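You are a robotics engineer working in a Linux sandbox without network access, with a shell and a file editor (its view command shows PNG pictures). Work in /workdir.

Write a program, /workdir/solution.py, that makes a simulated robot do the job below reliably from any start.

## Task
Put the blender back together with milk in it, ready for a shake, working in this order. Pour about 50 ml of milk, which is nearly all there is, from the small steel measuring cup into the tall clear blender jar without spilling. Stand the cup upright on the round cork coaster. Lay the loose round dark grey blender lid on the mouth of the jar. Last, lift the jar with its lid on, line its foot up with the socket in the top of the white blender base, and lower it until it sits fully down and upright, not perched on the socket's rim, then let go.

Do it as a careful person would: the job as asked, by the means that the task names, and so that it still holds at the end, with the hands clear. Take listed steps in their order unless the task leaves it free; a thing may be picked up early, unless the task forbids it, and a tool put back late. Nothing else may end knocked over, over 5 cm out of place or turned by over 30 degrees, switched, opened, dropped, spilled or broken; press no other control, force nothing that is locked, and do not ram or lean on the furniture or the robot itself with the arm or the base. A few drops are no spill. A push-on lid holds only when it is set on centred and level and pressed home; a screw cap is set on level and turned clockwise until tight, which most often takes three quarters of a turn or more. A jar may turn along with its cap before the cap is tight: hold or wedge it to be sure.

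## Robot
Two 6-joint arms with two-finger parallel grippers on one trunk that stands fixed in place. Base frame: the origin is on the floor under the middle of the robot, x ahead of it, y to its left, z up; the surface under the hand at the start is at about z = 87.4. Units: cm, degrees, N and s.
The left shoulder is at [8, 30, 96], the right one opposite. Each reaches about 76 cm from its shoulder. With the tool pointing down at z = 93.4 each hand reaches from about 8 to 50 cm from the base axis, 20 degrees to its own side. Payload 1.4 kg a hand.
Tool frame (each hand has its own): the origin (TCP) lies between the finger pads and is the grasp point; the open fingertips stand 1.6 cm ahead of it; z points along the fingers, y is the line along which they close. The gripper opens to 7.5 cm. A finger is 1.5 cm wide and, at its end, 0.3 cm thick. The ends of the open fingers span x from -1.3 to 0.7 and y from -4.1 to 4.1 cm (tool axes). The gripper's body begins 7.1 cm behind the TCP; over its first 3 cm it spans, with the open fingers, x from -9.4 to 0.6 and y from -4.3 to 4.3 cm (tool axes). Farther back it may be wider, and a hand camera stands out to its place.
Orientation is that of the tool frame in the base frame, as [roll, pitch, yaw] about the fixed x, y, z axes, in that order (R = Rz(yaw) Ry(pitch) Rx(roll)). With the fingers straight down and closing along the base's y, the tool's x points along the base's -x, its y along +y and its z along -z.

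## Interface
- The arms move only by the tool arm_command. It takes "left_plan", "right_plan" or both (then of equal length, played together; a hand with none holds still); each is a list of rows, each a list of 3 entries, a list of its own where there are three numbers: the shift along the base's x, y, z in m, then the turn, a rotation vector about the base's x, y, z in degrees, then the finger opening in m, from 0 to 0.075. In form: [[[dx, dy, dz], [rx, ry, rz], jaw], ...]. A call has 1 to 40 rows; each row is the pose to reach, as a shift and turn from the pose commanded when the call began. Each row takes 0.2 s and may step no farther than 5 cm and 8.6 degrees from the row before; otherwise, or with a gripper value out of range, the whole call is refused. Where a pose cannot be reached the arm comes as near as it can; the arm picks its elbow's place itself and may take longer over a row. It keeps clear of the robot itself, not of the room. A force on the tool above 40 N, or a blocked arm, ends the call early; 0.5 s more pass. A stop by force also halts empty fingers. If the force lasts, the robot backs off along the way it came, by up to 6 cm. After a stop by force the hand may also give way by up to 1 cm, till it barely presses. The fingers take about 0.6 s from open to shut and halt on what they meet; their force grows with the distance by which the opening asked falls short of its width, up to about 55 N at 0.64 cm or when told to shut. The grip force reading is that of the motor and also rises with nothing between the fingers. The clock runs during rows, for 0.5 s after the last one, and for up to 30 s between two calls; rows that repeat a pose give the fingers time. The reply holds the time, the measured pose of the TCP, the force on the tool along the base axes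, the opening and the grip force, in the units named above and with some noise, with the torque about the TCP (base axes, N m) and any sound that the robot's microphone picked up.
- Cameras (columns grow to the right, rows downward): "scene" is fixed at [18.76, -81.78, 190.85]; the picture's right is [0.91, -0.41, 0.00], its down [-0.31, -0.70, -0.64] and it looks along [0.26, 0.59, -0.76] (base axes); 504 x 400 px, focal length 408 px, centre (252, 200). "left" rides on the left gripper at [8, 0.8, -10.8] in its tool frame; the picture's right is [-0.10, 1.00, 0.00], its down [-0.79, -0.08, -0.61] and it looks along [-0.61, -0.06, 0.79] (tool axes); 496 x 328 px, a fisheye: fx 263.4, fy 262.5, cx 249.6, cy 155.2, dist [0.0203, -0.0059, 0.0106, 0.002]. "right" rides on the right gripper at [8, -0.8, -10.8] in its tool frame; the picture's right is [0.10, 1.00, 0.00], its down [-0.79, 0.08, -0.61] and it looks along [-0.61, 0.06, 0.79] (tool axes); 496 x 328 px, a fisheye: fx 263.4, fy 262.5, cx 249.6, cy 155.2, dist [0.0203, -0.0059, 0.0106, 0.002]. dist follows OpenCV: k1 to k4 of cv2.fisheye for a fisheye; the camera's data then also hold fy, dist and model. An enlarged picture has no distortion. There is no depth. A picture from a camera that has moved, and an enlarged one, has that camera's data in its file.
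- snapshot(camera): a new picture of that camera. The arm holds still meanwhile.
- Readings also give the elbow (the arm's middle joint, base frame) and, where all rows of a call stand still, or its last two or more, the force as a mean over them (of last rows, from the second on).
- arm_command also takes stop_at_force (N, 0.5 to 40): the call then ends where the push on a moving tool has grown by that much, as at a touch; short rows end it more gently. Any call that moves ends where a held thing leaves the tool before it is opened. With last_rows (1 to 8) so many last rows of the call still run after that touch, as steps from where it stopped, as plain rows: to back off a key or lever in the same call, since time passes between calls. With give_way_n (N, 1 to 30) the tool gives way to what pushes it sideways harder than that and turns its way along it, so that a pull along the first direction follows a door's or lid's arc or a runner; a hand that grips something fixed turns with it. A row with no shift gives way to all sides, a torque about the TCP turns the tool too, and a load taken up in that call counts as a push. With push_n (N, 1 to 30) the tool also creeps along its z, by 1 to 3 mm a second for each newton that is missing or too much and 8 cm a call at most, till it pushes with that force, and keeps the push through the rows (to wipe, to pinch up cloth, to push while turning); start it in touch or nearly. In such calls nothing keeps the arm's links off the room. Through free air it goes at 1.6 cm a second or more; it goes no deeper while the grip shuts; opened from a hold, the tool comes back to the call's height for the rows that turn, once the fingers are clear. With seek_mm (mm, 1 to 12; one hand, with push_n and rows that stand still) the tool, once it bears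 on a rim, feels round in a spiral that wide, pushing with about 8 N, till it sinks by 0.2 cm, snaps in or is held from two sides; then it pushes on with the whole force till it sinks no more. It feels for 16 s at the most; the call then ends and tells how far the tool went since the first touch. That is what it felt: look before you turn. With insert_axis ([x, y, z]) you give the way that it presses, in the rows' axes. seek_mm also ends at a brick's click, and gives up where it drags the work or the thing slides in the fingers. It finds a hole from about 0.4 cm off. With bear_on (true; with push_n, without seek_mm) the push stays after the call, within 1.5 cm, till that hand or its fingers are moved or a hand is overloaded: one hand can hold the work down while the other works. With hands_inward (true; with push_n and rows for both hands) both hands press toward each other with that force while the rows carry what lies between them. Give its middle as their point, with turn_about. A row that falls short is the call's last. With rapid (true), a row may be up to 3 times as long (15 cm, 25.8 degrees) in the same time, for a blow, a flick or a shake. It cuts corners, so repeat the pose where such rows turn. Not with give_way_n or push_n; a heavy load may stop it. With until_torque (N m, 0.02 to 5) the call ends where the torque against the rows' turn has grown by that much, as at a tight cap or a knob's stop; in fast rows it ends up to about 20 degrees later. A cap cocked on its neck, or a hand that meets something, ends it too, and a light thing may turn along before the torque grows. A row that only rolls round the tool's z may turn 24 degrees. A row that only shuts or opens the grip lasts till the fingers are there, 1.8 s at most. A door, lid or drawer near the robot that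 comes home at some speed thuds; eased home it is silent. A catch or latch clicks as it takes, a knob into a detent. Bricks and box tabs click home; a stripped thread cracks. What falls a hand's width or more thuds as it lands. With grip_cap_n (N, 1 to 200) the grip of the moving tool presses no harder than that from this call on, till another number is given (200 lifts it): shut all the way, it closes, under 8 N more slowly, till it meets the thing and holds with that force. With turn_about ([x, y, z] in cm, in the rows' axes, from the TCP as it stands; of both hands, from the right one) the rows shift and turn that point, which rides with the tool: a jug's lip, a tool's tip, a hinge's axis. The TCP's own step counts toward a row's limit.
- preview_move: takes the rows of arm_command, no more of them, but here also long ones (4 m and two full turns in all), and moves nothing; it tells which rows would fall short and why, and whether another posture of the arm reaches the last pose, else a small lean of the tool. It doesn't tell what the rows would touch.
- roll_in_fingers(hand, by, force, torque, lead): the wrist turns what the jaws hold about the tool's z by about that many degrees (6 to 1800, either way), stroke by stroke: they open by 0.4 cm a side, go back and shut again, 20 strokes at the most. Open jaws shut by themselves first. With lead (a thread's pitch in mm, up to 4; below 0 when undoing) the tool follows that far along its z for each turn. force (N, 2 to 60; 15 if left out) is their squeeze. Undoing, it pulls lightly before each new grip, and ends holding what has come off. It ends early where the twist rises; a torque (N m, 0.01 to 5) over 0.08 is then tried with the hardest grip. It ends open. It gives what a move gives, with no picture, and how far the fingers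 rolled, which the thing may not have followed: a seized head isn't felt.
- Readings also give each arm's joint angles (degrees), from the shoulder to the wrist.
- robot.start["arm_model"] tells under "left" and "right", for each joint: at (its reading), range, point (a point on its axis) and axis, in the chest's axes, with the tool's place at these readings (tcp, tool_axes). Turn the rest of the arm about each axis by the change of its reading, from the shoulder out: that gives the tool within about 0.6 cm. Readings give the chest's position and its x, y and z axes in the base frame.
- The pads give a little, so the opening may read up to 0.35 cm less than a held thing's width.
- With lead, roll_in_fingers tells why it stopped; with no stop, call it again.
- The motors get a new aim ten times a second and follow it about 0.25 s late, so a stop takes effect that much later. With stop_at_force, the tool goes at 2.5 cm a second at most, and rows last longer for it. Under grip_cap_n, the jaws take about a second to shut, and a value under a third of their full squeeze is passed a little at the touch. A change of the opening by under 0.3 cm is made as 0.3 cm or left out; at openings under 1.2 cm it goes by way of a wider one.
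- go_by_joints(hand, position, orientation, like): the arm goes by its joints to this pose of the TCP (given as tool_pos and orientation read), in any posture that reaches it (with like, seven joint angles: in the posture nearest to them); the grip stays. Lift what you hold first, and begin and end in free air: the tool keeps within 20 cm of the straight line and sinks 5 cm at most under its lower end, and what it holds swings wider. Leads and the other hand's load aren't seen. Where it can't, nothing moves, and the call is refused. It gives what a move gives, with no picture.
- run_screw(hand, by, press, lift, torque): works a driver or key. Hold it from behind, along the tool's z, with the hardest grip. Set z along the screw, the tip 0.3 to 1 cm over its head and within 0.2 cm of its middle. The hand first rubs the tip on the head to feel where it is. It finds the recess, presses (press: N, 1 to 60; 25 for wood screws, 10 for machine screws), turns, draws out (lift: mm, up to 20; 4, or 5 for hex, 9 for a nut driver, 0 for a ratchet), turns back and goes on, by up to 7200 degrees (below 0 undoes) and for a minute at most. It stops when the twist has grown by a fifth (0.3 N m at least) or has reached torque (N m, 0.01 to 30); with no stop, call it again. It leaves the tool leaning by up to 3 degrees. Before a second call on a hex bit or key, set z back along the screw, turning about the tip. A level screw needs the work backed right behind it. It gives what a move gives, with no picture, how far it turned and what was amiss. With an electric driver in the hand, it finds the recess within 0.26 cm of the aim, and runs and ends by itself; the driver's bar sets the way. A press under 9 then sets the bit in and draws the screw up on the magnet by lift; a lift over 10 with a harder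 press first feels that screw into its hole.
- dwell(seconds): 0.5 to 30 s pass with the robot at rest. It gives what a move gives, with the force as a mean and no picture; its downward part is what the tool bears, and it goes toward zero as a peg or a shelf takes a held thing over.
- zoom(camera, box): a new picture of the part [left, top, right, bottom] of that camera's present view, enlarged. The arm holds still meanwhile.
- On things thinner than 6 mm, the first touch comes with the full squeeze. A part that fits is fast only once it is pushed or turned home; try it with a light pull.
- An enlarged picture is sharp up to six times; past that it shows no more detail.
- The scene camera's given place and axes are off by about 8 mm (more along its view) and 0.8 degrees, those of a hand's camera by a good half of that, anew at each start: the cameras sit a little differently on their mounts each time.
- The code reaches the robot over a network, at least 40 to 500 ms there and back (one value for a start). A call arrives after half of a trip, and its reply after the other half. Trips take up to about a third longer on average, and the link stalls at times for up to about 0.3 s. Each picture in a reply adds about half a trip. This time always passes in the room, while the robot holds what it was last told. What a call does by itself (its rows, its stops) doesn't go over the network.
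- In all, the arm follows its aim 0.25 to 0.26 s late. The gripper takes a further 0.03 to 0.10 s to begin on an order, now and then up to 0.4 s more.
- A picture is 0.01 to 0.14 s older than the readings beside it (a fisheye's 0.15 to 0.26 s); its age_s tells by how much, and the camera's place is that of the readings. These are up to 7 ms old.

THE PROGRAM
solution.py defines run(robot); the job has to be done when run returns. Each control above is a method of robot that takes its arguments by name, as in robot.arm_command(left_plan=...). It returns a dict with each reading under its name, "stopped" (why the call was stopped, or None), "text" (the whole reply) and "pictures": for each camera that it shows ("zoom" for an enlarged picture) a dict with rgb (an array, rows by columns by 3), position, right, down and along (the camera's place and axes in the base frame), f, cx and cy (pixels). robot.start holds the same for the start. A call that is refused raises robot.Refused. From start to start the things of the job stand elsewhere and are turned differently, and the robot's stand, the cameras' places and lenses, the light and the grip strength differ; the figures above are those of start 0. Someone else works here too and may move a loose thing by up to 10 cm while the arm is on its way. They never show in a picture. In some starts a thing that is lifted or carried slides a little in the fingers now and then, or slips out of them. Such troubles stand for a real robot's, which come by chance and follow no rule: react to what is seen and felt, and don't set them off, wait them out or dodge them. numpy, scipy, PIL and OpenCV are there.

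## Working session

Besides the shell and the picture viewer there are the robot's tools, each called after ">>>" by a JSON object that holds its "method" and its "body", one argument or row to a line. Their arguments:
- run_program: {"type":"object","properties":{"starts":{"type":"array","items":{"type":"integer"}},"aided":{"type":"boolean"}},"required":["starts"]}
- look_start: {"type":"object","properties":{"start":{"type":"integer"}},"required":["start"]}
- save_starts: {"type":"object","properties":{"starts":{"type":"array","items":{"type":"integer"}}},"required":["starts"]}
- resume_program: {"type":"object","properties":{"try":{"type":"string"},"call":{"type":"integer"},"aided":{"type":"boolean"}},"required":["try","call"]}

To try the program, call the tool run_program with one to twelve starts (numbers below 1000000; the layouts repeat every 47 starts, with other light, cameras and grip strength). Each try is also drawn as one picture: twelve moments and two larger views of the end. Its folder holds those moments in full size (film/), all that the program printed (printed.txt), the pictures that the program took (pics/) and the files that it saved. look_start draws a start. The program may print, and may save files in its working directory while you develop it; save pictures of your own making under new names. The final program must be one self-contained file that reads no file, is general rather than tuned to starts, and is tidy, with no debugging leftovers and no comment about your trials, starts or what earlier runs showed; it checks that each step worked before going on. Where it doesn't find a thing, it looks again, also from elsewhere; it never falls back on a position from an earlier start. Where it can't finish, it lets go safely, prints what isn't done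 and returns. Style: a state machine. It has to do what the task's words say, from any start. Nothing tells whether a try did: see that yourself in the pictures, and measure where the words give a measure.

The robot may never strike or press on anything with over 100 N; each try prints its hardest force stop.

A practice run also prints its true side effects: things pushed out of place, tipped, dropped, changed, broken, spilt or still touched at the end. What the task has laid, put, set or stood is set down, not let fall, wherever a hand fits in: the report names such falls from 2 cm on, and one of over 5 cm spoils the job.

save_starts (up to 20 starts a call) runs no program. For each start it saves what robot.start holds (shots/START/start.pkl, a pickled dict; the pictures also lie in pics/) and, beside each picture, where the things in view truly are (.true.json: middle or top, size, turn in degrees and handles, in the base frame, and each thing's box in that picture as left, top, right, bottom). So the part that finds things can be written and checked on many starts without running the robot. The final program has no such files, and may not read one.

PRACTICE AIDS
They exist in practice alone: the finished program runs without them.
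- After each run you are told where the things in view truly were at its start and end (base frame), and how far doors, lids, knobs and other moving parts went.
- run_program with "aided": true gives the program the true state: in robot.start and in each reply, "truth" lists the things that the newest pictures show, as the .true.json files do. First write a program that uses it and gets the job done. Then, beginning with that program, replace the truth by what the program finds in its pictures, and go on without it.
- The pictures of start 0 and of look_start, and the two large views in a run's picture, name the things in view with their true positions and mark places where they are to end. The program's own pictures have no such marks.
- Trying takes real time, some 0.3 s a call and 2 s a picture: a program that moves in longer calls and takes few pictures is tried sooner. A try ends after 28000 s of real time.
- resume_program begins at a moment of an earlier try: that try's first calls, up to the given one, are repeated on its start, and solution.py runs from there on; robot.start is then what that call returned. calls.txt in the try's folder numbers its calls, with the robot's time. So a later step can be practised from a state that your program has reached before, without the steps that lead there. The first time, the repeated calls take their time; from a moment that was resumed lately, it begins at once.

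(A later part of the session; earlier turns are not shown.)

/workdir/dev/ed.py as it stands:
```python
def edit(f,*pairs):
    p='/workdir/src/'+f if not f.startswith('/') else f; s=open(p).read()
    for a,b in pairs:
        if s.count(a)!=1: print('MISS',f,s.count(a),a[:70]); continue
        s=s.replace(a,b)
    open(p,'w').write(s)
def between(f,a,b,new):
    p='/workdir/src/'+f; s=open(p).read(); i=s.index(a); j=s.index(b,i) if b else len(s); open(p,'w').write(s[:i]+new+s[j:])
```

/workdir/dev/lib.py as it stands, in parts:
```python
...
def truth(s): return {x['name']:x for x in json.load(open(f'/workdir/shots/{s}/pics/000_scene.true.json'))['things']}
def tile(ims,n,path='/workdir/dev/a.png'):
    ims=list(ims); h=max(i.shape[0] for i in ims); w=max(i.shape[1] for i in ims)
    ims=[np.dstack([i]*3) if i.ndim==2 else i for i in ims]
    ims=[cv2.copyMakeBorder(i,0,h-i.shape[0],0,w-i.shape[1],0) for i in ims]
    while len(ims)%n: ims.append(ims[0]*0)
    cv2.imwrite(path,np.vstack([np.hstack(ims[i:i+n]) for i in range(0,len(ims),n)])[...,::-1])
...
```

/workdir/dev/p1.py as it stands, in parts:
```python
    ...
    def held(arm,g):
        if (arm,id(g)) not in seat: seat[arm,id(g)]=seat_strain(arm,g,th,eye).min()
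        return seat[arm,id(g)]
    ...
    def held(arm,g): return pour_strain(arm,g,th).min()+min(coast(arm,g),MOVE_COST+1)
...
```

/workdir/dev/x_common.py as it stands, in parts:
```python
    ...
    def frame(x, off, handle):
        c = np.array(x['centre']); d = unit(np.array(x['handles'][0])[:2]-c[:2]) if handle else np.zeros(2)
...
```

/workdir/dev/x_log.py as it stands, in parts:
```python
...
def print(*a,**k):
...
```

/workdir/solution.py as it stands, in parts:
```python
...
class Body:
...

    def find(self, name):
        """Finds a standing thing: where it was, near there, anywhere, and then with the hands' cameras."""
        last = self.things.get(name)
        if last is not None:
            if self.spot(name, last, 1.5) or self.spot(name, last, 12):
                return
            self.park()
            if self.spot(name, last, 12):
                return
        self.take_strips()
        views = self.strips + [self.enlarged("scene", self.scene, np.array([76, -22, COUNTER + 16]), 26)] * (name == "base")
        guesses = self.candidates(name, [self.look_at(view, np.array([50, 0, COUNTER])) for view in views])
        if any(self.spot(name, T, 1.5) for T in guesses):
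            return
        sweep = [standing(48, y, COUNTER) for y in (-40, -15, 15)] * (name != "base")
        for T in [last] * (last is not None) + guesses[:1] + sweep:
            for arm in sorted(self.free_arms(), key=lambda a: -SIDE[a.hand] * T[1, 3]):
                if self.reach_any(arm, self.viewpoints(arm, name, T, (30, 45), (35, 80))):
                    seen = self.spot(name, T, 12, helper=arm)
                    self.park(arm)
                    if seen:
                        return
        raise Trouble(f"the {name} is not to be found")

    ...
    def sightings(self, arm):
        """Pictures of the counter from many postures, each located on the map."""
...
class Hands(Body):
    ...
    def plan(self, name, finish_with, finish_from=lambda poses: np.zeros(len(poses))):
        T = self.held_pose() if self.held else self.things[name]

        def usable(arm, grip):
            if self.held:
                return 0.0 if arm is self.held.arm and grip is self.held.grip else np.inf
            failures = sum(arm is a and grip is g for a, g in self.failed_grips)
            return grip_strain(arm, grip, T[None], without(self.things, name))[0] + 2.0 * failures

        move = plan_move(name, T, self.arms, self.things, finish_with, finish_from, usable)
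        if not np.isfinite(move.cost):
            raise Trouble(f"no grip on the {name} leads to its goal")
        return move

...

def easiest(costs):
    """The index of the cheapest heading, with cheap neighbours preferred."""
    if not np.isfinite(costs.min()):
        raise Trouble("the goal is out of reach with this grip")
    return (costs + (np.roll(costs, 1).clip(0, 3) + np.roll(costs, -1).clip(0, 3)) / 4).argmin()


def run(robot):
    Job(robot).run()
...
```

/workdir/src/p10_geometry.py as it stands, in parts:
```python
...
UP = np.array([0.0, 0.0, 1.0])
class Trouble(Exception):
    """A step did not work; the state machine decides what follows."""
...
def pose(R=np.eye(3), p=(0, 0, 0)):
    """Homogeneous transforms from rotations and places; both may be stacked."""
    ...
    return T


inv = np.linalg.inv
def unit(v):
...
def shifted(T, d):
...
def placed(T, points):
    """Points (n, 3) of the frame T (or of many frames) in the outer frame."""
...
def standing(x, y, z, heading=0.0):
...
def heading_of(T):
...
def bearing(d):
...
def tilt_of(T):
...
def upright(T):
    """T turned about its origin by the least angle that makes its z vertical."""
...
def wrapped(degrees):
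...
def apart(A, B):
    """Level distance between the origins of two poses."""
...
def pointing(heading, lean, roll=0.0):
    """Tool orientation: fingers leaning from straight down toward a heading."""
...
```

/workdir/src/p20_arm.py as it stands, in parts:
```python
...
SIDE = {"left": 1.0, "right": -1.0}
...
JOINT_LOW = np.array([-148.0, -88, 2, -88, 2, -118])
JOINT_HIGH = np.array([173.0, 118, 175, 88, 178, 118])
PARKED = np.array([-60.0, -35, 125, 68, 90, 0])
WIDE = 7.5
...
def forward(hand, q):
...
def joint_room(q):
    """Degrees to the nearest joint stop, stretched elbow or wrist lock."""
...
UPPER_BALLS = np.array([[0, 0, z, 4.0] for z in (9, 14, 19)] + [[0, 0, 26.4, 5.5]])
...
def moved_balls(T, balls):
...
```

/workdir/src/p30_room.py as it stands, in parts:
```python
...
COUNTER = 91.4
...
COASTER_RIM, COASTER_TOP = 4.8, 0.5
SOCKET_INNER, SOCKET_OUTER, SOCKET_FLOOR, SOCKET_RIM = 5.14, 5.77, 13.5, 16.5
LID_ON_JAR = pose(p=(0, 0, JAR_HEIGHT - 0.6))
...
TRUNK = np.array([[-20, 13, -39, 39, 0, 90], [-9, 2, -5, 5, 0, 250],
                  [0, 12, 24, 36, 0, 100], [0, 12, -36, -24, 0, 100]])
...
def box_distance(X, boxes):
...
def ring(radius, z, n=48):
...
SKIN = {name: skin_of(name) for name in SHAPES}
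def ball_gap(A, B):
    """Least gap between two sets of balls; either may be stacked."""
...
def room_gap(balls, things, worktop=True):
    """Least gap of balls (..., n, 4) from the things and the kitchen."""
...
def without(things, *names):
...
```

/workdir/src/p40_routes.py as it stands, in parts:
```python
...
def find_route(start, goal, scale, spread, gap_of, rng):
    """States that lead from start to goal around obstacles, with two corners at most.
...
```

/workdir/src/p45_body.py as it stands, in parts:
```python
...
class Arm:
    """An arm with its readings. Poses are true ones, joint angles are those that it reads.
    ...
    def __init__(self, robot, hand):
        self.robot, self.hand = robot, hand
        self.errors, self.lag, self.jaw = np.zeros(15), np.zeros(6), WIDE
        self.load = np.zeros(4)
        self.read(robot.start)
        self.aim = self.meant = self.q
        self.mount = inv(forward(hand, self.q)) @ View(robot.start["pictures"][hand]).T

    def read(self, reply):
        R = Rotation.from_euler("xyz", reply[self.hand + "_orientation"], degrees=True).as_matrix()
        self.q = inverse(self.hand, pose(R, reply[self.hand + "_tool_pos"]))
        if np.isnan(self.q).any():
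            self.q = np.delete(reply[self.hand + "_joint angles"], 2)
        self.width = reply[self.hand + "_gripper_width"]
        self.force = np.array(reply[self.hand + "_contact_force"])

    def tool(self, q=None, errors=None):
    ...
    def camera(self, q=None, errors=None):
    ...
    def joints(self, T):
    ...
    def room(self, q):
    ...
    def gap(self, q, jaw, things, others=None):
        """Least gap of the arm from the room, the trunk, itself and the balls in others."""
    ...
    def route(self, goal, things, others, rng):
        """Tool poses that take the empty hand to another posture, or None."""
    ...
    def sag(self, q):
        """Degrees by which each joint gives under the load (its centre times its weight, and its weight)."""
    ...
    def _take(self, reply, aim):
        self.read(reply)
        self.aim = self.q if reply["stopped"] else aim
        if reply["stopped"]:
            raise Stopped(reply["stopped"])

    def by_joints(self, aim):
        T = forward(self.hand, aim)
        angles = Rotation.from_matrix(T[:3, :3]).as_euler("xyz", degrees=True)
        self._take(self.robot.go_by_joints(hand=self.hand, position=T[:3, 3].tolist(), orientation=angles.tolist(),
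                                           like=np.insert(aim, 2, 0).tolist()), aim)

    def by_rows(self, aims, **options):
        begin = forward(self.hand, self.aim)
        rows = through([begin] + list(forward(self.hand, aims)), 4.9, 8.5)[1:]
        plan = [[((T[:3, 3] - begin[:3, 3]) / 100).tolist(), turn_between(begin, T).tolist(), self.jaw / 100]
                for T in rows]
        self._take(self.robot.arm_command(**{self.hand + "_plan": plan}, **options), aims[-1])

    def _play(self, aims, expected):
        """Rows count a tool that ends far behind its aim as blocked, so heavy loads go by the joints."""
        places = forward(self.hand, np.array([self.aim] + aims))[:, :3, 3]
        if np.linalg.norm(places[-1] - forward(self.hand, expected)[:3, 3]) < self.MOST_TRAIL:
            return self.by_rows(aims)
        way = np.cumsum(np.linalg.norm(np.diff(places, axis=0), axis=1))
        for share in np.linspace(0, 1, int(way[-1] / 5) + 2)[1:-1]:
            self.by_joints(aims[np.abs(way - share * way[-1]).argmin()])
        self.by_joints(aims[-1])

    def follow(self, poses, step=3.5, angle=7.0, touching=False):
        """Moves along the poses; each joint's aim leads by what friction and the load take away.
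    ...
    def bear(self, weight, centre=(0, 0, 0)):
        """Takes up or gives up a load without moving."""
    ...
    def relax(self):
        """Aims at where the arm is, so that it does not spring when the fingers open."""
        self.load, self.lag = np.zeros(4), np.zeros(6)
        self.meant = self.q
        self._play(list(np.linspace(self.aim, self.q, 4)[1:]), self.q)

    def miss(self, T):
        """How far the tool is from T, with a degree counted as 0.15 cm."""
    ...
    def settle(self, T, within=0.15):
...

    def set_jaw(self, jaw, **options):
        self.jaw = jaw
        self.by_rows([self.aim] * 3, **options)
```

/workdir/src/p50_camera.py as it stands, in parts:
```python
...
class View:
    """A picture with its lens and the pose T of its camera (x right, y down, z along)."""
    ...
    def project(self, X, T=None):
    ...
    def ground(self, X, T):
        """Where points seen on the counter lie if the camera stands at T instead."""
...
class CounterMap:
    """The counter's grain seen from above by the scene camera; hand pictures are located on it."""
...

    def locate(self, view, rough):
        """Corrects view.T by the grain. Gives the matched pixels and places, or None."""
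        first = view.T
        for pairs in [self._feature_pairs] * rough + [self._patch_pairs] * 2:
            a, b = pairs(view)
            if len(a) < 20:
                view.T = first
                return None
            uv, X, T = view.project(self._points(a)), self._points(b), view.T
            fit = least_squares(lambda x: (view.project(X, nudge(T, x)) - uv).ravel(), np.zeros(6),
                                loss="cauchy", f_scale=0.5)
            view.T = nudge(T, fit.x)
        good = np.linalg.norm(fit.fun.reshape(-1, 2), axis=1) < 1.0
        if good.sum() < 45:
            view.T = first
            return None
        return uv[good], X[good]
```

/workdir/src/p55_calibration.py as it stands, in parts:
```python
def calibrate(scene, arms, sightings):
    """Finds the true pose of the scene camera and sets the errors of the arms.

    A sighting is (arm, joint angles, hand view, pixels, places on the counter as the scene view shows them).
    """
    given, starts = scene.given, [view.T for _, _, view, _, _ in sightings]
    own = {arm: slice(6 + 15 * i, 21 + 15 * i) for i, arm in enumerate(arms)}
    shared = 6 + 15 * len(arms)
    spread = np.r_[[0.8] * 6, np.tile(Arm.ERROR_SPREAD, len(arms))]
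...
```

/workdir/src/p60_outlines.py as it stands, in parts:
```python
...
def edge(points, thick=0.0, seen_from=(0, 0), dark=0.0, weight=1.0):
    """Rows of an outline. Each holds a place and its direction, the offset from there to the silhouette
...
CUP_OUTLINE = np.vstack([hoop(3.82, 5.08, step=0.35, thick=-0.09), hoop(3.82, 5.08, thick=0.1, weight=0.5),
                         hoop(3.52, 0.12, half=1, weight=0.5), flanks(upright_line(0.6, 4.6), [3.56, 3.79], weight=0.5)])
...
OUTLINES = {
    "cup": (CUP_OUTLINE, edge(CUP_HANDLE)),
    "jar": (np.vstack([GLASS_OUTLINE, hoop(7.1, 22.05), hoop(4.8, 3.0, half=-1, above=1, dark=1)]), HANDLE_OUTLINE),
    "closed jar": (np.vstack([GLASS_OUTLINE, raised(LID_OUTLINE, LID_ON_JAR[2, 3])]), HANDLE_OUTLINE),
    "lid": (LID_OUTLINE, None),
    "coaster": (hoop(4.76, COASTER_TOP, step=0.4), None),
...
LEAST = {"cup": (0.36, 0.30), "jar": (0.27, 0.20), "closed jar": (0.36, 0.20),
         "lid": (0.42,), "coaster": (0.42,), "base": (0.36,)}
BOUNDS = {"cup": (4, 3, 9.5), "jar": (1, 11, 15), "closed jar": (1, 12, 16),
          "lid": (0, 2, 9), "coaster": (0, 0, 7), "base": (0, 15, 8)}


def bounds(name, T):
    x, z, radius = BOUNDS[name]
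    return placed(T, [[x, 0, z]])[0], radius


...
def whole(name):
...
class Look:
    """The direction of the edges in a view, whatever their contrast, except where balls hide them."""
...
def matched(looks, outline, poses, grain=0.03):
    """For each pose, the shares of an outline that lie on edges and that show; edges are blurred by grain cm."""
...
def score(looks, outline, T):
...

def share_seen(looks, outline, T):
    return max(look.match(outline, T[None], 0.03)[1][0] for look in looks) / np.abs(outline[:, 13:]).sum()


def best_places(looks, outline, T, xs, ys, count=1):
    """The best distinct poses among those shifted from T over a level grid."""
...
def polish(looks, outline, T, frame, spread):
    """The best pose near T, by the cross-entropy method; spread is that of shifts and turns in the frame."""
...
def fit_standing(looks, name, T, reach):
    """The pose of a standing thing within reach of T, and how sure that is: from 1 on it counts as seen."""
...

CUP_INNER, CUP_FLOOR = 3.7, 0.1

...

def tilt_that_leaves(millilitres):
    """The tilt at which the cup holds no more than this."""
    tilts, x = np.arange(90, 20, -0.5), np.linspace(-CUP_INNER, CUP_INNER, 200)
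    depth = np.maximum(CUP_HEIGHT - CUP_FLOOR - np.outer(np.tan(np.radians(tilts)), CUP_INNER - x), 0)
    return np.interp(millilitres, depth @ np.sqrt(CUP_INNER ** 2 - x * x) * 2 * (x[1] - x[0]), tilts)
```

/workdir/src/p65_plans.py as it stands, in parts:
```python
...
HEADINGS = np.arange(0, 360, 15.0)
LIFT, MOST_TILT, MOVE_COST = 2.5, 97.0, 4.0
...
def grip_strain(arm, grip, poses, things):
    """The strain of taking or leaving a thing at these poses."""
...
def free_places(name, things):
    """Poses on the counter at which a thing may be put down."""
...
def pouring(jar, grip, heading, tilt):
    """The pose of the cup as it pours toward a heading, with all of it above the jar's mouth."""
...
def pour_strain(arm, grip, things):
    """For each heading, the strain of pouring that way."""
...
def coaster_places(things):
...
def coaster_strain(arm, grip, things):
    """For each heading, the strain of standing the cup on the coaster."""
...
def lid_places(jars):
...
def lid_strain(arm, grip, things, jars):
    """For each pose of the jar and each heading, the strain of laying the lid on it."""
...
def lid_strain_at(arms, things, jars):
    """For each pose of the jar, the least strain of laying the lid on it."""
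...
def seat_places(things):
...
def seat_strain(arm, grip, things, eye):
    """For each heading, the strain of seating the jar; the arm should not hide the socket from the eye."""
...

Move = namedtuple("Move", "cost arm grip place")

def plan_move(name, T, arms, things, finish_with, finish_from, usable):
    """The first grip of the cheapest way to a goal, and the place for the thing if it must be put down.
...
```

```bash
cd /workdir; export OMP_NUM_THREADS=1
cat > src/p70_senses.py <<'EOF'
# ---------------------------------------------------------------- moving about and looking

# T is the pose of the thing in the tool's frame.
Held = namedtuple("Held", "name arm grip T")


class Moved(Trouble):
    """A thing is no longer where it was seen."""


class Body:
    """Both arms and the three cameras, with what is known of the things."""

    STRIPS = [(50, -46), (50, -13), (50, 20)]
    SIGHT = unit(np.array([0, -0.25, 1.0]))

    def __init__(self, robot):
        self.robot, self.rng = robot, np.random.default_rng(0)
        self.arms = [Arm(robot, hand) for hand in SIDE]
        self.scene = View(robot.start["pictures"]["scene"])
        self.things, self.held = {}, None

    def other(self, arm):
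        return self.arms[arm is self.arms[0]]

    def free_arms(self):
        return [arm for arm in self.arms if not self.held or arm is not self.held.arm]

    def loose_things(self):
        return without(self.things, "kitchen", "base")

    def held_pose(self):
        return self.held.arm.tool() @ self.held.T

    def in_way_of(self, arm):
        """Balls of the other arm and of what it holds."""
        balls = self.other(arm).balls()
        if self.held and self.held.arm is not arm:
            return np.vstack([balls, moved_balls(self.held_pose(), SKIN[self.held.name])])
        return balls

    def travel(self, arm, path, step, angle, pauses=()):
        """Follows a path. Before it, and at some distances from its end, it looks whether anything has moved."""
        left = np.linalg.norm(path[:, :3, 3] - path[-1, :3, 3], axis=1)
        for leg in np.split(path, sorted({np.argmax(left < far) for far in pauses if left[0] > far + 3})):
            self.watch()
            arm.follow(leg, step, angle)

    def reach(self, arm, postures, pauses=()):
        """Goes to the first of the postures to which there is a way; tells whether there was one."""
        for q in postures[:3]:
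            path = arm.route(q, self.things, self.in_way_of(arm), self.rng)
            if path is not None:
                self.travel(arm, path, 4.5, 8.0, pauses)
                return True
        return False

    def go(self, arm, q, pauses=()):
        if not self.reach(arm, [q, q], pauses):
            raise Trouble(f"there is no free way for the {arm.hand} arm")

    def park(self, *arms):
        for arm in arms or self.free_arms():
            if np.abs(arm.q - PARKED).max() > 5:
                self.go(arm, PARKED)

    def viewpoints(self, arm, name, T, distances, slopes):
        """Free postures from which the hand's camera sees a thing, nearest first."""
        middle, radius = bounds(name, T)
        low, high = [-130, -15, -50, distances[0]], [130, 80, 50, distances[1]]
        heading, lean, roll, far = self.rng.uniform(low, high, (8000, 4)).T
        cameras = (pose(pointing(heading, lean, roll)) @ arm.mount)[:, :3, :3]
        sight = cameras @ self.SIGHT
        eyes, slope = middle - far[:, None] * sight, -np.degrees(np.arcsin(sight[:, 2]))
        q = arm.joints(pose(cameras, eyes) @ inv(arm.mount))
        fine = np.flatnonzero((arm.room(q) > 8) & (slope > slopes[0]) & (slope < slopes[1]))[:600]
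        rays = np.linspace(np.c_[eyes[fine], np.ones(len(fine))], np.r_[middle, radius / 3], 14, axis=1)[:, :11]
        clear = np.minimum(room_gap(rays, without(self.things, name, "coaster"), worktop=False),
                           ball_gap(rays, self.other(arm).balls())) > 0
        fine = fine[clear & (arm.gap(q[fine], arm.jaw, self.things, self.in_way_of(arm)) > 3.5)]
        cost = np.linalg.norm(q[fine] - arm.q, axis=1) - 3 * np.minimum(arm.room(q[fine]), 20) + 3 * far[fine]
        return q[fine[np.argsort(cost)]]

    def post(self, arm, name, T, distances, slopes):
        """Brings a hand's camera to where it sees a thing. Gives the arm, or None if it does not get there."""
        return arm if self.reach(arm, self.viewpoints(arm, name, T, distances, slopes)) else None

    def enlarged(self, camera, wide, *regions):
        """The part of a camera's wide view that holds some balls, each a middle and a radius."""
        uv = wide.project(np.vstack([middle + radius * DIRECTIONS for middle, radius in regions]))
        span = np.clip(np.ptp(uv, axis=0), wide.size / 6, wide.size)
        low = np.clip((uv.min(0) + uv.max(0) - span) / 2, 0, wide.size - span)
        reply = self.robot.zoom(camera=camera, box=[int(c) for c in np.r_[low, low + span]])
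        view = View(reply["pictures"]["zoom"])
        view.T = wide.T @ inv(wide.given) @ view.given
        return view

    def strips(self):
        return [self.enlarged("scene", self.scene, (np.array([x, y, COUNTER + 2]), 22)) for x, y in self.STRIPS]

    def hand_view(self, arm):
        return View(self.robot.snapshot(camera=arm.hand)["pictures"][arm.hand], arm.camera())

    def look_at(self, view, name, T):
        """The edges of a view, without those of the arms and the other things in front of a thing."""
        things = {**self.things, self.held.name: self.held_pose()} if self.held else self.things
        covers = [moved_balls(at, COVERS[other]) for other, at in without(things, name).items() if other in COVERS]
        balls = np.vstack([arm.balls() for arm in self.arms] + covers)
        far = np.linalg.norm(balls[:, :3] - view.eye, axis=1)
        return Look(view, balls[(far > balls[:, 3] + 1.5) & (far < np.linalg.norm(bounds(name, T)[0] - view.eye) + 4)])

    def views(self, name, T, reach=2.0, hand=None, helper=None):
        """A thing as the scene camera shows it, the camera of the working hand and, enlarged, that of a helper."""
        region = bounds(name, T, reach)
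        views = [self.enlarged("scene", self.scene, region)]
        if hand:
            views.append(self.hand_view(hand))
        if helper:
            views.append(self.enlarged(helper.hand, self.hand_view(helper), region))
        return views

    def looks(self, name, T, reach=2.0, **cameras):
        return [self.look_at(view, name, T) for view in self.views(name, T, reach, **cameras)]

    def gone(self):
        """The loose things that are missing from their places, though these can be seen."""
        things = self.loose_things()
        if not things:
            return []
        overview = self.enlarged("scene", self.scene, *(bounds(*thing) for thing in things.items()))
        return [name for name, T in things.items()
                if missing([self.look_at(overview, name, T)], name, T) and missing(self.looks(name, T), name, T)]

    def watch(self):
        gone = self.gone()
        if gone:
            raise Moved(f"the {gone[0]} has moved")

    def refine(self, name, **cameras):
        """Measures a known thing afresh; tells whether it is seen about where it was."""
        T, (body, handle) = self.things[name], OUTLINES[name]
        looks = self.looks(name, T, **cameras)
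        T = polish(looks, whole(name), T, T, [0.4, 0.4, 0, 0, 0, 0 if handle is None else 1.5])
        seen = score(looks, body, T) > LEAST[name][0]
        if seen:
            self.things[name] = T
        return seen

    def spot(self, name, T, reach, **cameras):
        """Notes where a thing stands, and how it is turned, if it is seen within reach of T; tells whether it is."""
        T, sure = fit_standing(self.looks(name, T, reach, **cameras), name, T, reach)
        if reach > 4:
            return sure > 0.7 and self.spot(name, T, 0.8, **cameras)
        if sure >= 1:
            self.things[name] = T
        return sure >= 1

    def candidates(self, name):
        """The likeliest places for a thing anywhere on the counter."""
        if name == "base":
            views, spans = [self.enlarged("scene", self.scene, (np.array([76, -22, COUNTER + 16]), 26))], ((60, 92), (-50, 5))
        else:
            views, spans = self.strips(), ((30, 72), (-70, 45))
        looks = [self.look_at(view, name, standing(60, 0, COUNTER)) for view in views]
        x, y = (np.arange(*span, 0.3) for span in spans)
        places = best_places(looks, OUTLINES[name][0][::3], standing(0, 0, COUNTER), x, y, 12)
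        fits = sorted((fit_standing(looks, name, T, 0.5) for T in places), key=lambda fit: -fit[1])
        return [T for T, _ in fits[:3]]

    def find(self, name):
        """Finds a thing that is not in hand: where it was, near there, anywhere, and then with the hands' cameras."""
        if self.held and self.held.name == name or name in self.things and self.refine(name):
            return
        last = self.things.pop(name, None)
        if last is not None:
            if self.spot(name, last, 12):
                return
            self.things[name + " about"] = last
        try:
            self.search(name, last)
        finally:
            self.things.pop(name + " about", None)

    def search(self, name, last):
        self.park()
        if last is not None and self.spot(name, last, 12):
            return
        guesses = self.candidates(name)
        if any(self.spot(name, T, 1.5) for T in guesses):
            return
        sweep = [standing(48, y, COUNTER) for y in (-40, -15, 15)] * (name != "base")
        for T in [last] * (last is not None) + guesses[:1] + sweep:
            for arm in sorted(self.free_arms(), key=lambda a: -SIDE[a.hand] * T[1, 3]):
                if self.post(arm, name, T, (35, 50), (45, 80)):
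                    seen = self.spot(name, T, 12, helper=arm)
                    self.park(arm)
                    if seen:
                        return
        raise Trouble(f"the {name} is not to be found")

    def calibration_postures(self, arm, count):
        """Postures that show the counter to the hand's camera and differ as much as may be."""
        q = self.rng.uniform(JOINT_LOW, JOINT_HIGH, (60000, 6))
        q[:, 0] = self.rng.uniform(-25, 55, len(q))
        q = q[joint_room(q) > 12]
        C = arm.camera(q)
        sight, high = C[:, :3, :3] @ self.SIGHT, C[:, 2, 3] - COUNTER
        x, y, _ = (C[:, :3, 3] - sight * (high / sight[:, 2])[:, None] - self.things["kitchen"][:3, 3]).T
        q = q[(sight[:, 2] < -0.55) & (high > 15) & (x > -34) & (x < -18) & (y > -25) & (y < 45)]
        q = q[arm.gap(q, WIDE, self.things) > 5.5]
        chosen = [q[0]]
        while len(chosen) < count:
            chosen.append(q[cdist(q / q.std(0), chosen / q.std(0)).min(1).argmax()])
        return chosen

    def sight_counter(self, arm, counter, found):
        """Adds to found pictures of the counter from many postures, each located on the counter's map."""
        for _ in range(3):
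            if len(found) >= 6:
                break
            todo = self.calibration_postures(arm, 8)
            while todo and len(found) < 8:
                if self.reach(arm, [todo.pop(cdist([arm.q], todo).argmin())]):
                    view = self.hand_view(arm)
                    match = counter.locate(view)
                    if match:
                        some = self.rng.permutation(len(match[0]))[:60]
                        found.append((arm, arm.q, view, match[0][some], match[1][some]))
        self.park(arm)
        if len(found) < 4:
            raise Trouble(f"the {arm.hand} camera does not recognise the counter")


EOF
python - <<'EOF'
import sys; sys.path.insert(0,'/workdir/dev')
from ed import *
# a thing that is being searched for stays an obstacle at its last place, but is not watched
between('p70_senses.py','    def find(self, name):','        sweep = [','''    def find(self, name):
        """Finds a thing that is not in hand: where it was, near there, anywhere, and then with the hands' cameras."""
        last = self.things.get(name)
        if self.held and self.held.name == name:
            return
        if last is not None and (self.refine(name) or self.spot(name, last, 12)):
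            return
        self.lost.add(name)
        self.park()
        if last is not None and self.spot(name, last, 12):
            return
        guesses = self.candidates(name)
        if any(self.spot(name, T, 1.5) for T in guesses):
            return
''')
edit('p70_senses.py',("self.things, self.held = {}, None","self.things, self.lost, self.held = {}, set(), None"),
 ('''    def loose_things(self):
        return without(self.things, "kitchen", "base")

''',''),("things = self.loose_things()",'things = without(self.things, "kitchen", "base", *self.lost)'),
 ("        if seen:\n            self.things[name] = T\n        return seen","        if seen:\n            self.note(name, T)\n        return seen"),
 ("        if sure >= 1:\n            self.things[name] = T\n","        if sure >= 1:\n            self.note(name, T)\n"),
 ("    def refine(self","    def note(self, name, T):\n        self.things[name] = T\n        self.lost.discard(name)\n\n    def refine(self"))
edit('p50_camera.py',("def locate(self, view, rough):","def locate(self, view):"),("[self._feature_pairs] * rough + [self._patch_pairs] * 2","(self._feature_pairs, self._patch_pairs, self._patch_pairs)"),
 ("        first = view.T\n",""),("                view.T = first\n                return None\n            uv","                return None\n            uv"),
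 ("        if good.sum() < 45:\n            view.T = first\n            return None\n        return uv[good], X[good]","        return (uv[good], X[good]) if good.sum() >= 45 else None"))
edit('p60_outlines.py',('''def bounds(name, T):
    x, z, radius = BOUNDS[name]
    return placed(T, [[x, 0, z]])[0], radius
''','''# Balls that cover the parts of a thing through which nothing shows.
LID_COVER = np.vstack([np.c_[ring(5.3, 1.3, 10), np.full(10, 2.3)], [0, 0, 1.8, 3.4]])
COVERS = {"cup": np.array([[0, 0, 2.7, 4.3]]), "lid": LID_COVER, "jar": np.array([[0, 0, 2.5, 5.3]]),
          "closed jar": np.vstack([moved_balls(LID_ON_JAR, LID_COVER), [0, 0, 2.5, 5.3]])}
DIRECTIONS = unit(np.random.default_rng(0).normal(size=(200, 3)))


def bounds(name, T, margin=0.0):
    x, z, radius = BOUNDS[name]
    return placed(T, [[x, 0, z]])[0], radius + margin
'''),('"base": (0, 15, 8)}\n\n\n','"base": (0, 15, 8)}\n\n'),
('''def share_seen(looks, outline, T):
    return max(look.match(outline, T[None], 0.03)[1][0] for look in looks) / np.abs(outline[:, 13:]).sum()
''','''def missing(looks, name, T):
    """Whether enough of a thing's place shows, but not the thing."""
    found, showing = matched(looks, OUTLINES[name][0], T[None], 0.06)[:, 0]
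    return showing > 0.3 and found < 0.45 * LEAST[name][0] * showing
'''))
between('p60_outlines.py','CUP_INNER, CUP_FLOOR =','def tilt_that_leaves','''CUP_INNER, CUP_FLOOR = 3.55, 0.2


def milk_seen(looks, cup):
    """Millilitres in a standing cup, from the height at which the milk meets the far wall; None if unclear."""
    levels, arc, sums = np.arange(CUP_FLOOR - 0.1, 3.2, 0.02), edge(ring(CUP_INNER, 0, 120)[32:89]), 0
    for look in looks:
        T = polish([look], whole("cup"), cup, cup, [0.25, 0.25, 0, 0, 0, 1.0])
        poses = standing(T[0, 3], T[1, 3], T[2, 3] + levels, bearing(look.view.eye - T[:3, 3]))
        sums = sums + matched([look], arc, poses)[0] * (score([look], CUP_OUTLINE, T) > LEAST["cup"][0])
    level = np.average(levels, weights=np.exp((sums - sums.max()) / 0.02))
    return np.pi * CUP_INNER ** 2 * max(level - CUP_FLOOR, 0) if sums.max() > 0.25 else None


''')
edit('p45_body.py',("self.load = np.zeros(4)\n        self.read","self.load, self.aim_known = np.zeros(4), False\n        self.read"),
 ('''        self.aim = self.q if reply["stopped"] else aim
        if reply["stopped"]:
            raise''','''        self.aim = aim
        if reply["stopped"]:
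            self.aim, self.meant, self.aim_known = self.q + self.sag(self.q), self.q, False
            raise'''),
 ("        T = forward(self.hand, aim)\n        angles","        T, self.aim_known = forward(self.hand, aim), True\n        angles"),
 ('''so heavy loads go by the joints."""
''','''so heavy loads go by the joints."""
        if not self.aim_known:
            self.by_joints(self.aim)
'''),
 ('''        self.load, self.lag = np.zeros(4), np.zeros(6)
        self.meant = self.q
''','''        self.load, self.lag, self.meant = np.zeros(4), np.zeros(6), self.q
        self.aim = self.aim if self.aim_known else self.q
'''),
 ("def by_rows(self, aims, **options):","def by_rows(self, aims):"),('"_plan": plan}, **options)','"_plan": plan})'),
 ("def set_jaw(self, jaw, **options):","def set_jaw(self, jaw):"),("[self.aim] * 3, **options)","[self.aim] * 3)"),
 ("        self.force = np.array(reply[self.hand + \"_contact_force\"])\n",""))
EOF
cat > src/p80_hands.py <<'EOF'
# ---------------------------------------------------------------- taking, carrying and putting down

# Weight in N and the place of its centre.
LOADS = {"cup": (1.2, [1, 0, 2]), "lid": (1.0, [0, 0, 1.3]),
         "jar": (5.5, [0.5, 0, 9]), "closed jar": (6.4, [0.5, 0, 11])}
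# What a thing is meant to rest on, and how high that is.
RESTS = {"cup": ("coaster", COASTER_TOP), "lid": ("jar", LID_ON_JAR[2, 3]), "closed jar": ("base", SOCKET_FLOOR)}
# The usual shifts and turns of a thing in the fingers, in the tool's axes.
SLIDE = np.array([0.25, 0.12, 0.25, 1.2, 3.0, 1.2])
PAUSES = (24, 11)


class Hands(Body):
    """Handles one thing at a time."""

    def __init__(self, robot):
        super().__init__(robot)
        self.failed_grips, self.way_out = [], None

    def plan(self, name, finish_with, finish_from=lambda poses: np.zeros(len(poses))):
        T = self.held_pose() if self.held else self.things[name]

        def usable(arm, grip):
            if self.held:
                return 0.0 if arm is self.held.arm and grip is self.held.grip else np.inf
            return grip_strain(arm, grip, T[None], without(self.things, name))[0]

        def finish(arm, grip):
            return finish_with(arm, grip)

        def failures(arm, grip):
            return sum(arm is a and grip is g for a, g in self.failed_grips)

        move = plan_move(name, T, self.arms, self.things, finish_with, finish_from,
                         lambda arm, grip: usable(arm, grip) + 2.0 * failures(arm, grip))
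        if not np.isfinite(move.cost):
            raise Trouble(f"no grip on the {name} leads to its goal")
        return move

    def make(self, name, move):
        """Takes the thing if need be, and puts it down where the move says; tells whether it is now in hand."""
        if not self.held:
            self.take(name, move.arm, move.grip)
        if move.place is not None:
            self.set_down(move.place)
        return self.held is not None

    def take(self, name, arm, grip):
        self.park(self.other(arm))
        arm.set_jaw(grip.jaw)
        planned = self.things[name]
        self.failed_grips.append((arm, grip))
        self.go(arm, arm.joints(planned @ shifted(grip.T, grip.back)), PAUSES)
        seen = self.spot(name, planned, 1.2, hand=arm)
        T = self.things[name]
        if not seen or apart(T, planned) > 0.8 or abs(wrapped(heading_of(T) - heading_of(planned))) > 5:
            raise Moved(f"the {name} is not where the hand went for it")
        self.way_out = arm, T[:3, :3] @ grip.back, grip.jaw
        arm.settle(T @ shifted(grip.T, grip.back), 0.2)
        arm.follow([T @ shifted(grip.T, 0.25 * grip.back)], 1.5)
        arm.follow([T @ grip.T], 0.8)
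        arm.settle(T @ grip.T)
        arm.set_jaw(0)
        if not grip.widths[0] < arm.width < grip.widths[1]:
            raise Trouble(f"the fingers did not close on the {name} as they should")
        self.held, self.way_out = Held(name, arm, grip, inv(arm.tool()) @ self.things.pop(name)), None
        self.lift(shifted(T, LIFT * UP))
        self.see_held()
        self.failed_grips.pop()

    def holds(self):
        return self.held.arm.width > 0.6 * self.held.grip.widths[0]

    def feel_held(self):
        if not self.holds():
            raise Trouble(f"the {self.held.name} has slipped out of the fingers")

    def see_held(self, looks=None):
        """Measures how the thing sits in the fingers, for it may have slid."""
        self.feel_held()
        name, arm, _, _ = self.held
        T, outline = self.held_pose(), whole(name)
        looks = looks or self.looks(name, T, hand=arm)
        fits = np.array([polish(looks, outline, T, arm.tool(), wider * SLIDE) for wider in (1, 2, 4)])
        best = fits[(matched(looks, outline, fits)[0] - [0, 0.01, 0.03]).argmax()]
        if score(looks, outline, best) > 0.7 * LEAST[name][0]:
            self.held = self.held._replace(T=inv(arm.tool()) @ best)

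    def bring(self, *poses, step=1.0, angle=2.5, touching=False):
        """Moves the held thing straight through some poses."""
        self.held.arm.follow([T @ inv(self.held.T) for T in poses], step, angle, touching)
        self.feel_held()

    def hold_at(self, T, within=0.15):
        self.held.arm.settle(T @ inv(self.held.T), within)

    def carry(self, goal):
        """Takes the held thing, upright, around all obstacles to a pose."""
        name, arm, _, in_tool = self.held
        self.park(self.other(arm))
        start, others = upright(self.held_pose()), self.in_way_of(arm)
        heading = heading_of(start)

        def tools(states):
            return standing(*states.T) @ inv(in_tool)

        def gap_of(states):
            q, skin = arm.joints(tools(states)), moved_balls(standing(*states.T), SKIN[name])
            reaches, q = arm.room(q) > -3, np.nan_to_num(q)
            gaps = [arm.gap(q, arm.width, self.things, others), room_gap(skin, self.things),
                    ball_gap(skin, others) - 2, box_distance(skin[..., :3], TRUNK).min(-1),
                    ball_gap(skin, arm.balls(q)[:, -len(UPPER_BALLS):])]
            return np.where(reaches, np.minimum.reduce(gaps), -99)

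        short = wrapped(heading_of(goal) - heading)
        for change in (short, short - 360 * np.sign(short)):
            states = find_route(np.r_[start[:3, 3], heading], np.r_[goal[:3, 3], heading + change],
                                np.array([1, 1, 1, 4.0]), np.array([9, 10, 9, 25.0]), gap_of, self.rng)
            if states is not None:
                self.travel(arm, tools(states), 2.5, 5.0, PAUSES)
                self.feel_held()
                return self.watch()
        raise Trouble(f"there is no free way for the {name}")

    def hover(self, T, height):
        """Holds the thing exactly over a pose, going by how it is seen to sit in the fingers."""
        for _ in range(3):
            self.see_held()
            near = self.held.arm.miss(shifted(T, height * UP) @ inv(self.held.T)) < 0.6
            self.hold_at(shifted(T, height * UP))
            if near:
                return

    def lift(self, T):
        weight, centre = LOADS[self.held.name]
        self.held.arm.bear(weight, placed(self.held.T, [centre])[0])
        self.bring(T, step=0.8)

    def lower(self, T):
        """Lowers the thing to where it should rest and lets its support take the weight."""
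        self.hold_at(shifted(T, 0.7 * UP))
        self.bring(shifted(T, -0.2 * UP), step=0.3)
        self.held.arm.bear(0)
        if self.held_pose()[2, 3] - T[2, 3] > 1.0:
            self.lift(shifted(T, LIFT * UP))
            raise Trouble(f"the {self.held.name} came to rest too high")

    def resting(self, name, T):
        """Where a thing comes to stand that leaves the hand at T."""
        under, height = RESTS.get(name, (None, 0))
        on_it = under in self.things and apart(T, self.things[under]) < 3
        heading = 0 if OUTLINES[name][1] is None else heading_of(upright(T))
        return standing(T[0, 3], T[1, 3], COUNTER + on_it * height, heading)

    def let_go(self):
        name, arm, grip, _ = self.held
        T = self.held_pose()
        self.things[name], self.held = self.resting(name, T), None
        self.way_out = arm, upright(T)[:3, :3] @ grip.back, grip.jaw
        self.withdraw()

    def withdraw(self):
        """Opens the hand that is at a thing and draws it back."""
        (arm, way, jaw), self.way_out = self.way_out, None
        arm.relax()
        arm.set_jaw(jaw)
        arm.follow([shifted(arm.tool(), way)], 1.2)

    def set_down(self, T):
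        name, arm, _, _ = self.held
        self.carry(shifted(T, LIFT * UP))
        self.hover(T, LIFT)
        self.lower(T)
        self.let_go()
        if not self.refine(name, hand=arm):
            self.find(name)

    def put_aside(self):
        """Stands the held thing on the nearest free place that the hand reaches."""
        name, arm, grip, _ = self.held
        places = free_places(name, self.things)
        costs = grip_strain(arm, grip, places, self.things) + apart(places, self.held_pose()) / 10
        if not np.isfinite(costs).any():
            raise Trouble(f"there is no free place for the {name}")
        self.failed_grips.append((arm, grip))
        self.set_down(places[(costs + self.rng.random(len(costs))).argmin()])


EOF
cat > src/p90_job.py <<'EOF'
# ---------------------------------------------------------------- the job

WANTED_MILK, LEAST_MILK = 52.0, 44.0
SOCKET_DEPTH = SOCKET_RIM - SOCKET_FLOOR
MOST_TROUBLES = 16


class Job(Hands):
    """A state machine: each state is a method that does one step, checks it and names the next."""

    def __init__(self, robot):
        super().__init__(robot)
        self.counter, self.sightings, self.calibrated = None, {hand: [] for hand in SIDE}, False
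        self.milk, self.poured, self.pours, self.tipped = None, None, 0, False
        self.troubles, self.troubles_in_hand = 0, 0

    def run(self):
        state = self.survey
        while state:
            try:
                state = state()
            except (Trouble, self.robot.Refused) as trouble:
                print(f"{state.__name__}: {trouble}")
                self.troubles += 1
                self.troubles_in_hand = (self.troubles_in_hand + 1) * (self.held is not None)
                if self.troubles < MOST_TROUBLES:
                    state = self.recover
                else:
                    state = self.give_up if self.troubles < MOST_TROUBLES + 4 else None
        left = [step for step, done in self.steps().items() if not done]
        print("Not done: " + "; ".join(left) if left else "The blender is ready.")

    def rests_in_place(self, name, within, lean):
        """Whether a thing was last seen to rest on what it is meant for."""
        under, height = RESTS[name]
        if name not in self.things or under not in self.things or name in self.lost:
            return False
        T, under = self.things[name], self.things[under]
        return apart(T, under) < within and abs(T[2, 3] - under[2, 3] - height) < 0.8 and tilt_of(T) < lean

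    def steps(self):
        closed = "closed jar" in self.things or bool(self.held) and self.held.name == "closed jar"
        return {"pour the milk": self.tipped,
                "stand the cup on the coaster": self.rests_in_place("cup", 1.3, 5.0),
                "lay the lid on the jar": closed,
                "seat the jar in the base": self.rests_in_place("closed jar", 1.0, 4.0)}

    def next_step(self):
        """The first state whose work is still to do; a thing that it has no use for is put aside first."""
        if not self.calibrated:
            return self.calibrate if "kitchen" in self.things else self.survey
        tipped, cup_stands, closed, seated = self.steps().values()
        if not tipped:
            state, name = self.take_cup, "cup"
        elif not cup_stands:
            state, name = self.stand_cup, "cup"
        elif self.poured is None:
            state, name = self.check_milk, None
        elif not closed:
            lid_waits = "lid" in self.things and self.things["lid"][2, 3] < COUNTER + 1
            state, name = (self.place_jar, "jar") if lid_waits else (self.take_lid, "lid")
        else:
            state, name = (self.inspect, None) if seated else (self.take_jar, "closed jar")
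        return self.free_hand if self.held and (self.held.name != name or self.troubles_in_hand > 3) else state

    def survey(self):
        for arm in self.arms:
            if arm.tool()[2, 3] < COUNTER + 5:
                arm.follow([shifted(arm.tool(), [-2, 0, 14])])
        self.park()
        self.counter = CounterMap(self.strips())
        self.find("base")
        self.things["kitchen"] = self.things["base"]
        return self.calibrate

    def calibrate(self):
        """Finds the errors of the arms and the cameras, so that all agree on where things are."""
        for name in ("jar", "cup", "lid", "coaster"):
            self.find(name)
        for arm in self.arms:
            self.sight_counter(arm, self.counter, self.sightings[arm.hand])
        T = true_cameras(self.scene, self.arms, sum(self.sightings.values(), []))
        for name, old in self.things.items():
            self.things[name] = standing(*self.scene.ground(old[:3, 3], T), heading_of(old))
        self.scene.T, self.calibrated = T, True
        for name in without(self.things, "kitchen"):
            self.find(name)
        return self.next_step()

    def measure_milk(self):
        """Millilitres in the standing cup, seen from two sides where a hand can get there."""
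        self.find("cup")
        cup = self.things["cup"]
        for arm in sorted(self.arms, key=lambda a: -SIDE[a.hand] * cup[1, 3]):
            self.park(self.other(arm))
            helper = self.post(arm, "cup", cup, (22, 40), (42, 58))
            self.watch()
            milk = milk_seen(self.looks("cup", cup, 0.0, helper=helper), cup)
            if milk is not None:
                return milk
        raise Trouble("the level of the milk cannot be seen")

    def take_cup(self):
        def finish_with(arm, grip):
            to_coaster = min(coaster_strain(arm, grip, self.things).min(), MOVE_COST + 1)
            return pour_strain(arm, grip, self.things).min() + to_coaster

        if self.milk is None:
            self.milk = self.measure_milk()
        self.find("cup")
        self.find("jar")
        return self.pour if self.make("cup", self.plan("cup", finish_with)) else self.take_cup

    def pour(self):
        """Tips the cup just so far that it keeps what is not wanted."""
        _, arm, grip, _ = self.held
        jar, heading = self.things["jar"], HEADINGS[easiest(pour_strain(arm, grip, self.things))]
        self.carry(pouring(jar, grip, heading, 0))
        self.see_held()
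        kept = self.milk - WANTED_MILK - 3 * self.pours
        onset, last = tilt_that_leaves(self.milk + 15), tilt_that_leaves(kept) if kept > 2 else MOST_TILT
        self.bring(*pouring(jar, grip, heading, np.linspace(0, onset, 8)), angle=5.0)
        self.watch()
        self.see_held()
        self.bring(*pouring(jar, grip, heading, np.linspace(onset, last - 5, 12)), angle=2.0)
        self.see_held()
        self.hold_at(pouring(jar, grip, heading, last), 0.2)
        self.robot.dwell(seconds=6)
        self.tipped, self.poured, self.pours = True, None, self.pours + 1
        self.bring(*pouring(jar, grip, heading, np.linspace(last, 0, 12)), angle=5.0)
        return self.stand_cup

    def stand_cup(self):
        self.find("cup")
        self.find("coaster")
        if self.make("cup", self.plan("cup", lambda arm, grip: coaster_strain(arm, grip, self.things).min())):
            costs = coaster_strain(self.held.arm, self.held.grip, self.things)
            self.set_down(coaster_places(self.things)[easiest(costs)])
            self.refine("coaster")
            if not self.steps()["stand the cup on the coaster"]:
                raise Trouble("the cup stands off the middle of the coaster")
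        return self.next_step()

    def check_milk(self):
        left = self.measure_milk()
        self.poured = self.milk - left
        print(f"About {self.poured:.0f} of {self.milk:.0f} ml are in the jar.")
        self.tipped = self.poured > LEAST_MILK or left < 6 or self.pours > 2
        return self.next_step()

    def seating_cost(self, arm, grip):
        return seat_strain(arm, grip, self.things, self.scene.eye).min()

    def place_jar(self):
        """Stands the jar where the lid can be laid on it and from where it can be lifted onto the base."""
        self.find("jar")
        move = self.plan("jar", self.seating_cost, lambda jars: lid_strain_at(self.arms, self.things, jars))
        if move.place is not None:
            self.make("jar", move)
            return self.place_jar
        return self.free_hand if self.held else self.take_lid

    def take_lid(self):
        self.find("lid")
        self.find("jar")
        move = self.plan("lid", lambda arm, grip: lid_strain(arm, grip, self.things, self.things["jar"]).min())
        return self.lay_lid if self.make("lid", move) else self.take_lid

    def lay_lid(self):
        _, arm, grip, _ = self.held
        best = easiest(lid_strain(arm, grip, self.things, self.things["jar"]))
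        self.carry(shifted(lid_places(self.things["jar"])[best], LIFT * UP))
        self.refine("jar")
        place = lid_places(self.things["jar"])[best]
        self.hover(place, 1.8)
        self.lower(place)
        self.let_go()
        self.refine("jar")
        self.see_resting("lid", self.things["lid"], hand=arm)
        if not self.rests_in_place("lid", 0.6, 3.0):
            raise Trouble("the lid does not lie flat on the jar")
        del self.things["lid"]
        self.things["closed jar"] = self.things.pop("jar")
        return self.next_step()

    def see_resting(self, name, *guesses, **cameras):
        """Measures a thing that may lie askew on what it is meant for."""
        looks, outline = self.looks(name, guesses[0], 3.0, **cameras), whole(name)
        spread = np.array([0.2, 0.2, 0.15, 1.0, 1.0, 0 if OUTLINES[name][1] is None else 2.0])
        fits = np.array([polish(looks, outline, T, T, wider * spread) for T in guesses for wider in (1, 4)])
        best = fits[(matched(looks, outline, fits)[0] - [0, 0.03] * len(guesses)).argmax()]
        if score(looks, OUTLINES[name][0], best) < 0.8 * LEAST[name][0]:
            self.lost.add(name)
            raise Trouble(f"the {name} is not where it was put")
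        self.note(name, best)

    def take_jar(self):
        self.find("closed jar")
        return self.seat_jar if self.make("closed jar", self.plan("closed jar", self.seating_cost)) else self.take_jar

    def seat_jar(self):
        _, arm, grip, _ = self.held
        seat = seat_places(self.things)[easiest(seat_strain(arm, grip, self.things, self.scene.eye))]
        self.carry(shifted(seat, (SOCKET_DEPTH + LIFT) * UP))
        helper = self.post(self.other(arm), "base", self.things["base"], (30, 70), (8, 30))
        for offset in ((0, 0), (0, 0), (0.3, 0.3), (-0.3, -0.3), (0.3, -0.3), (-0.3, 0.3)):
            above = shifted(seat, np.r_[offset, SOCKET_DEPTH + 0.8])
            self.line_up(above, helper)
            self.bring(shifted(above, -2.2 * UP), step=0.3)
            self.see_at_socket(helper)
            if self.held_pose()[2, 3] - seat[2, 3] < SOCKET_DEPTH - 0.7 and apart(self.held_pose(), seat) < 0.8:
                break
            self.bring(above, step=0.5, touching=True)
        else:
            raise Trouble("the jar's foot does not enter the socket")
        self.bring(shifted(seat, -0.3 * UP), step=0.3, touching=True)
        arm.bear(0)
        self.see_at_socket(helper)
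        if self.held_pose()[2, 3] - seat[2, 3] > 1.0:
            self.lift(shifted(seat, (SOCKET_DEPTH + LIFT) * UP))
            raise Trouble("the jar sticks in the socket")
        self.let_go()
        return self.inspect

    def see_at_socket(self, helper):
        """Measures the held jar against the socket, which shows in the same pictures."""
        T, base = self.held_pose(), self.things["base"]
        views = self.views("closed jar", T, hand=self.held.arm, helper=helper)
        if helper:
            if self.helper_shift is None:
                look = self.look_at(views[2], "base", base)
                self.helper_shift = (base - polish([look], whole("base"), base, base, [0.4, 0.4, 0.4, 0, 0, 0]))[:3, 3]
            views[2].T = shifted(views[2].T, self.helper_shift)
        self.see_held([self.look_at(view, "closed jar", T) for view in views[::2]])

    def line_up(self, T, helper):
        """Holds the jar at T over the socket, till the pictures show it there."""
        for height in (1.0, 0, 0, 0):
            self.hold_at(shifted(T, height * UP), 0.1)
            self.see_at_socket(helper)
            if self.held.arm.miss(T @ inv(self.held.T)) < 0.2 and apart(self.held_pose(), T) < 0.12:
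                return
        self.hold_at(T, 0.1)

    def inspect(self):
        """With the hands clear, looks whether all still holds."""
        jar = self.things["closed jar"]
        self.see_resting("closed jar", jar, shifted(jar, SOCKET_DEPTH * UP))
        self.park()
        self.find("cup")
        self.refine("coaster")
        self.see_resting("closed jar", self.things["closed jar"])
        if not all(self.steps().values()):
            raise Trouble("not everything is in its place")

    def free_hand(self):
        self.put_aside()
        self.troubles_in_hand = 0
        return self.next_step()

    def back_off(self):
        """Takes the hand away from a thing that it does not hold, and a held thing off its support."""
        if self.held and not self.holds():
            self.let_go()
        elif self.way_out:
            self.withdraw()
        elif self.held and room_gap(moved_balls(self.held_pose(), SKIN[self.held.name]), self.things) < 0.5:
            self.lift(shifted(self.held_pose(), LIFT * UP))

    def recover(self):
        self.back_off()
        gone = self.gone()
        self.lost.update(gone)
        for name in gone:
            self.find(name)
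        return self.next_step()

    def give_up(self):
        self.back_off()
        self.lost.update(self.gone())
        if self.held:
            self.put_aside()
        self.park()


def run(robot):
    Job(robot).run()
EOF
python - <<'EOF'
import sys; sys.path.insert(0,'/workdir/dev')
from ed import *
edit('p55_calibration.py',("def calibrate(scene","def true_cameras(scene"))
edit('p80_hands.py',('''        def finish(arm, grip):
            return finish_with(arm, grip)

        def failures(arm, grip):
            return sum(arm is a and grip is g for a, g in self.failed_grips)

        move = plan_move(name, T, self.arms, self.things, finish_with, finish_from,
                         lambda arm, grip: usable(arm, grip) + 2.0 * failures(arm, grip))
''','''        move = plan_move(name, T, self.arms, self.things, finish_with, finish_from, usable)
'''),('''            return grip_strain(arm, grip, T[None], without(self.things, name))[0]
''','''            failures = sum(arm is a and grip is g for a, g in self.failed_grips)
            return grip_strain(arm, grip, T[None], without(self.things, name))[0] + 1.0 * failures
'''))
edit('p65_plans.py',("Move = namedtuple(",'''def easiest(costs):
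    """The index of the cheapest heading, with cheap neighbours preferred."""
    if not np.isfinite(costs.min()):
        raise Trouble("the goal is out of reach with this grip")
    return (costs + (np.roll(costs, 1).clip(0, 3) + np.roll(costs, -1).clip(0, 3)) / 4).argmin()


Move = namedtuple('''))
EOF
cd dev; python - <<'EOF'
from lib import *
x=np.linspace(-1,1,400)
def V(t,r,H): return np.maximum(H-np.tan(np.radians(t))*r*(1-x),0)@np.sqrt(1-x*x)*2*(x[1]-x[0])*r*r
from scipy.optimize import brentq
t=brentq(lambda t:V(t,3.7,5.1)-23.7,30,89); print(t)
for f in (0.1,0.2,0.3): print(f,[round(f+V(tt,3.55,5.15-f)/39.6,2) for tt in (t-2,t,t+2)])
EOF
grep -n "held cup" ../runs/030_start0/log.txt | cut -c1-220
```

```text
65.91037214085414
0.1 [np.float64(0.75), np.float64(0.67), np.float64(0.6)]
0.2 [np.float64(0.82), np.float64(0.74), np.float64(0.67)]
0.3 [np.float64(0.89), np.float64(0.82), np.float64(0.75)]
22:  155 #91 held cup (54.03,-33.11,93.05 h-173.2 t2.2) d [-0.03 -0.21 -0.22] [-1.5   0.69 -0.22] [0.69 0.56] w 1.75 TRUE [49.2, -33.8, 95.9] y-173.0 t1 z93.2 L14
29:  168 #101 held cup (57.52,-12.72,114.28 h-164.3 t3.3) d [-0.12  0.39  0.09] [3.18 0.78 0.69] [0.59 0.54] w 1.75 TRUE [52.9, -14.4, 116.9] y-165.0 t1 z114.3 L16
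30:  172 #104 held cup (59.31,-15.04,117.03 h-163.8 t40.2) d [ 0.13 -0.08  0.21] [-0.8  -0.55  0.46] [0.6 0.6] w 1.75 TRUE [54.1, -14.8, 118.8] y-164.0 t42 z114.3 L17
60:  246 #133 held cup (45.79,15.92,94.29 h-151.0 t0.5) d [-0.01 -0.41 -0.08] [-0.52 -0.01 -0.82] [0.68 0.47] w 1.75 TRUE [41.8, 13.8, 96.6] y-151.0 t2 z93.7 L31
```

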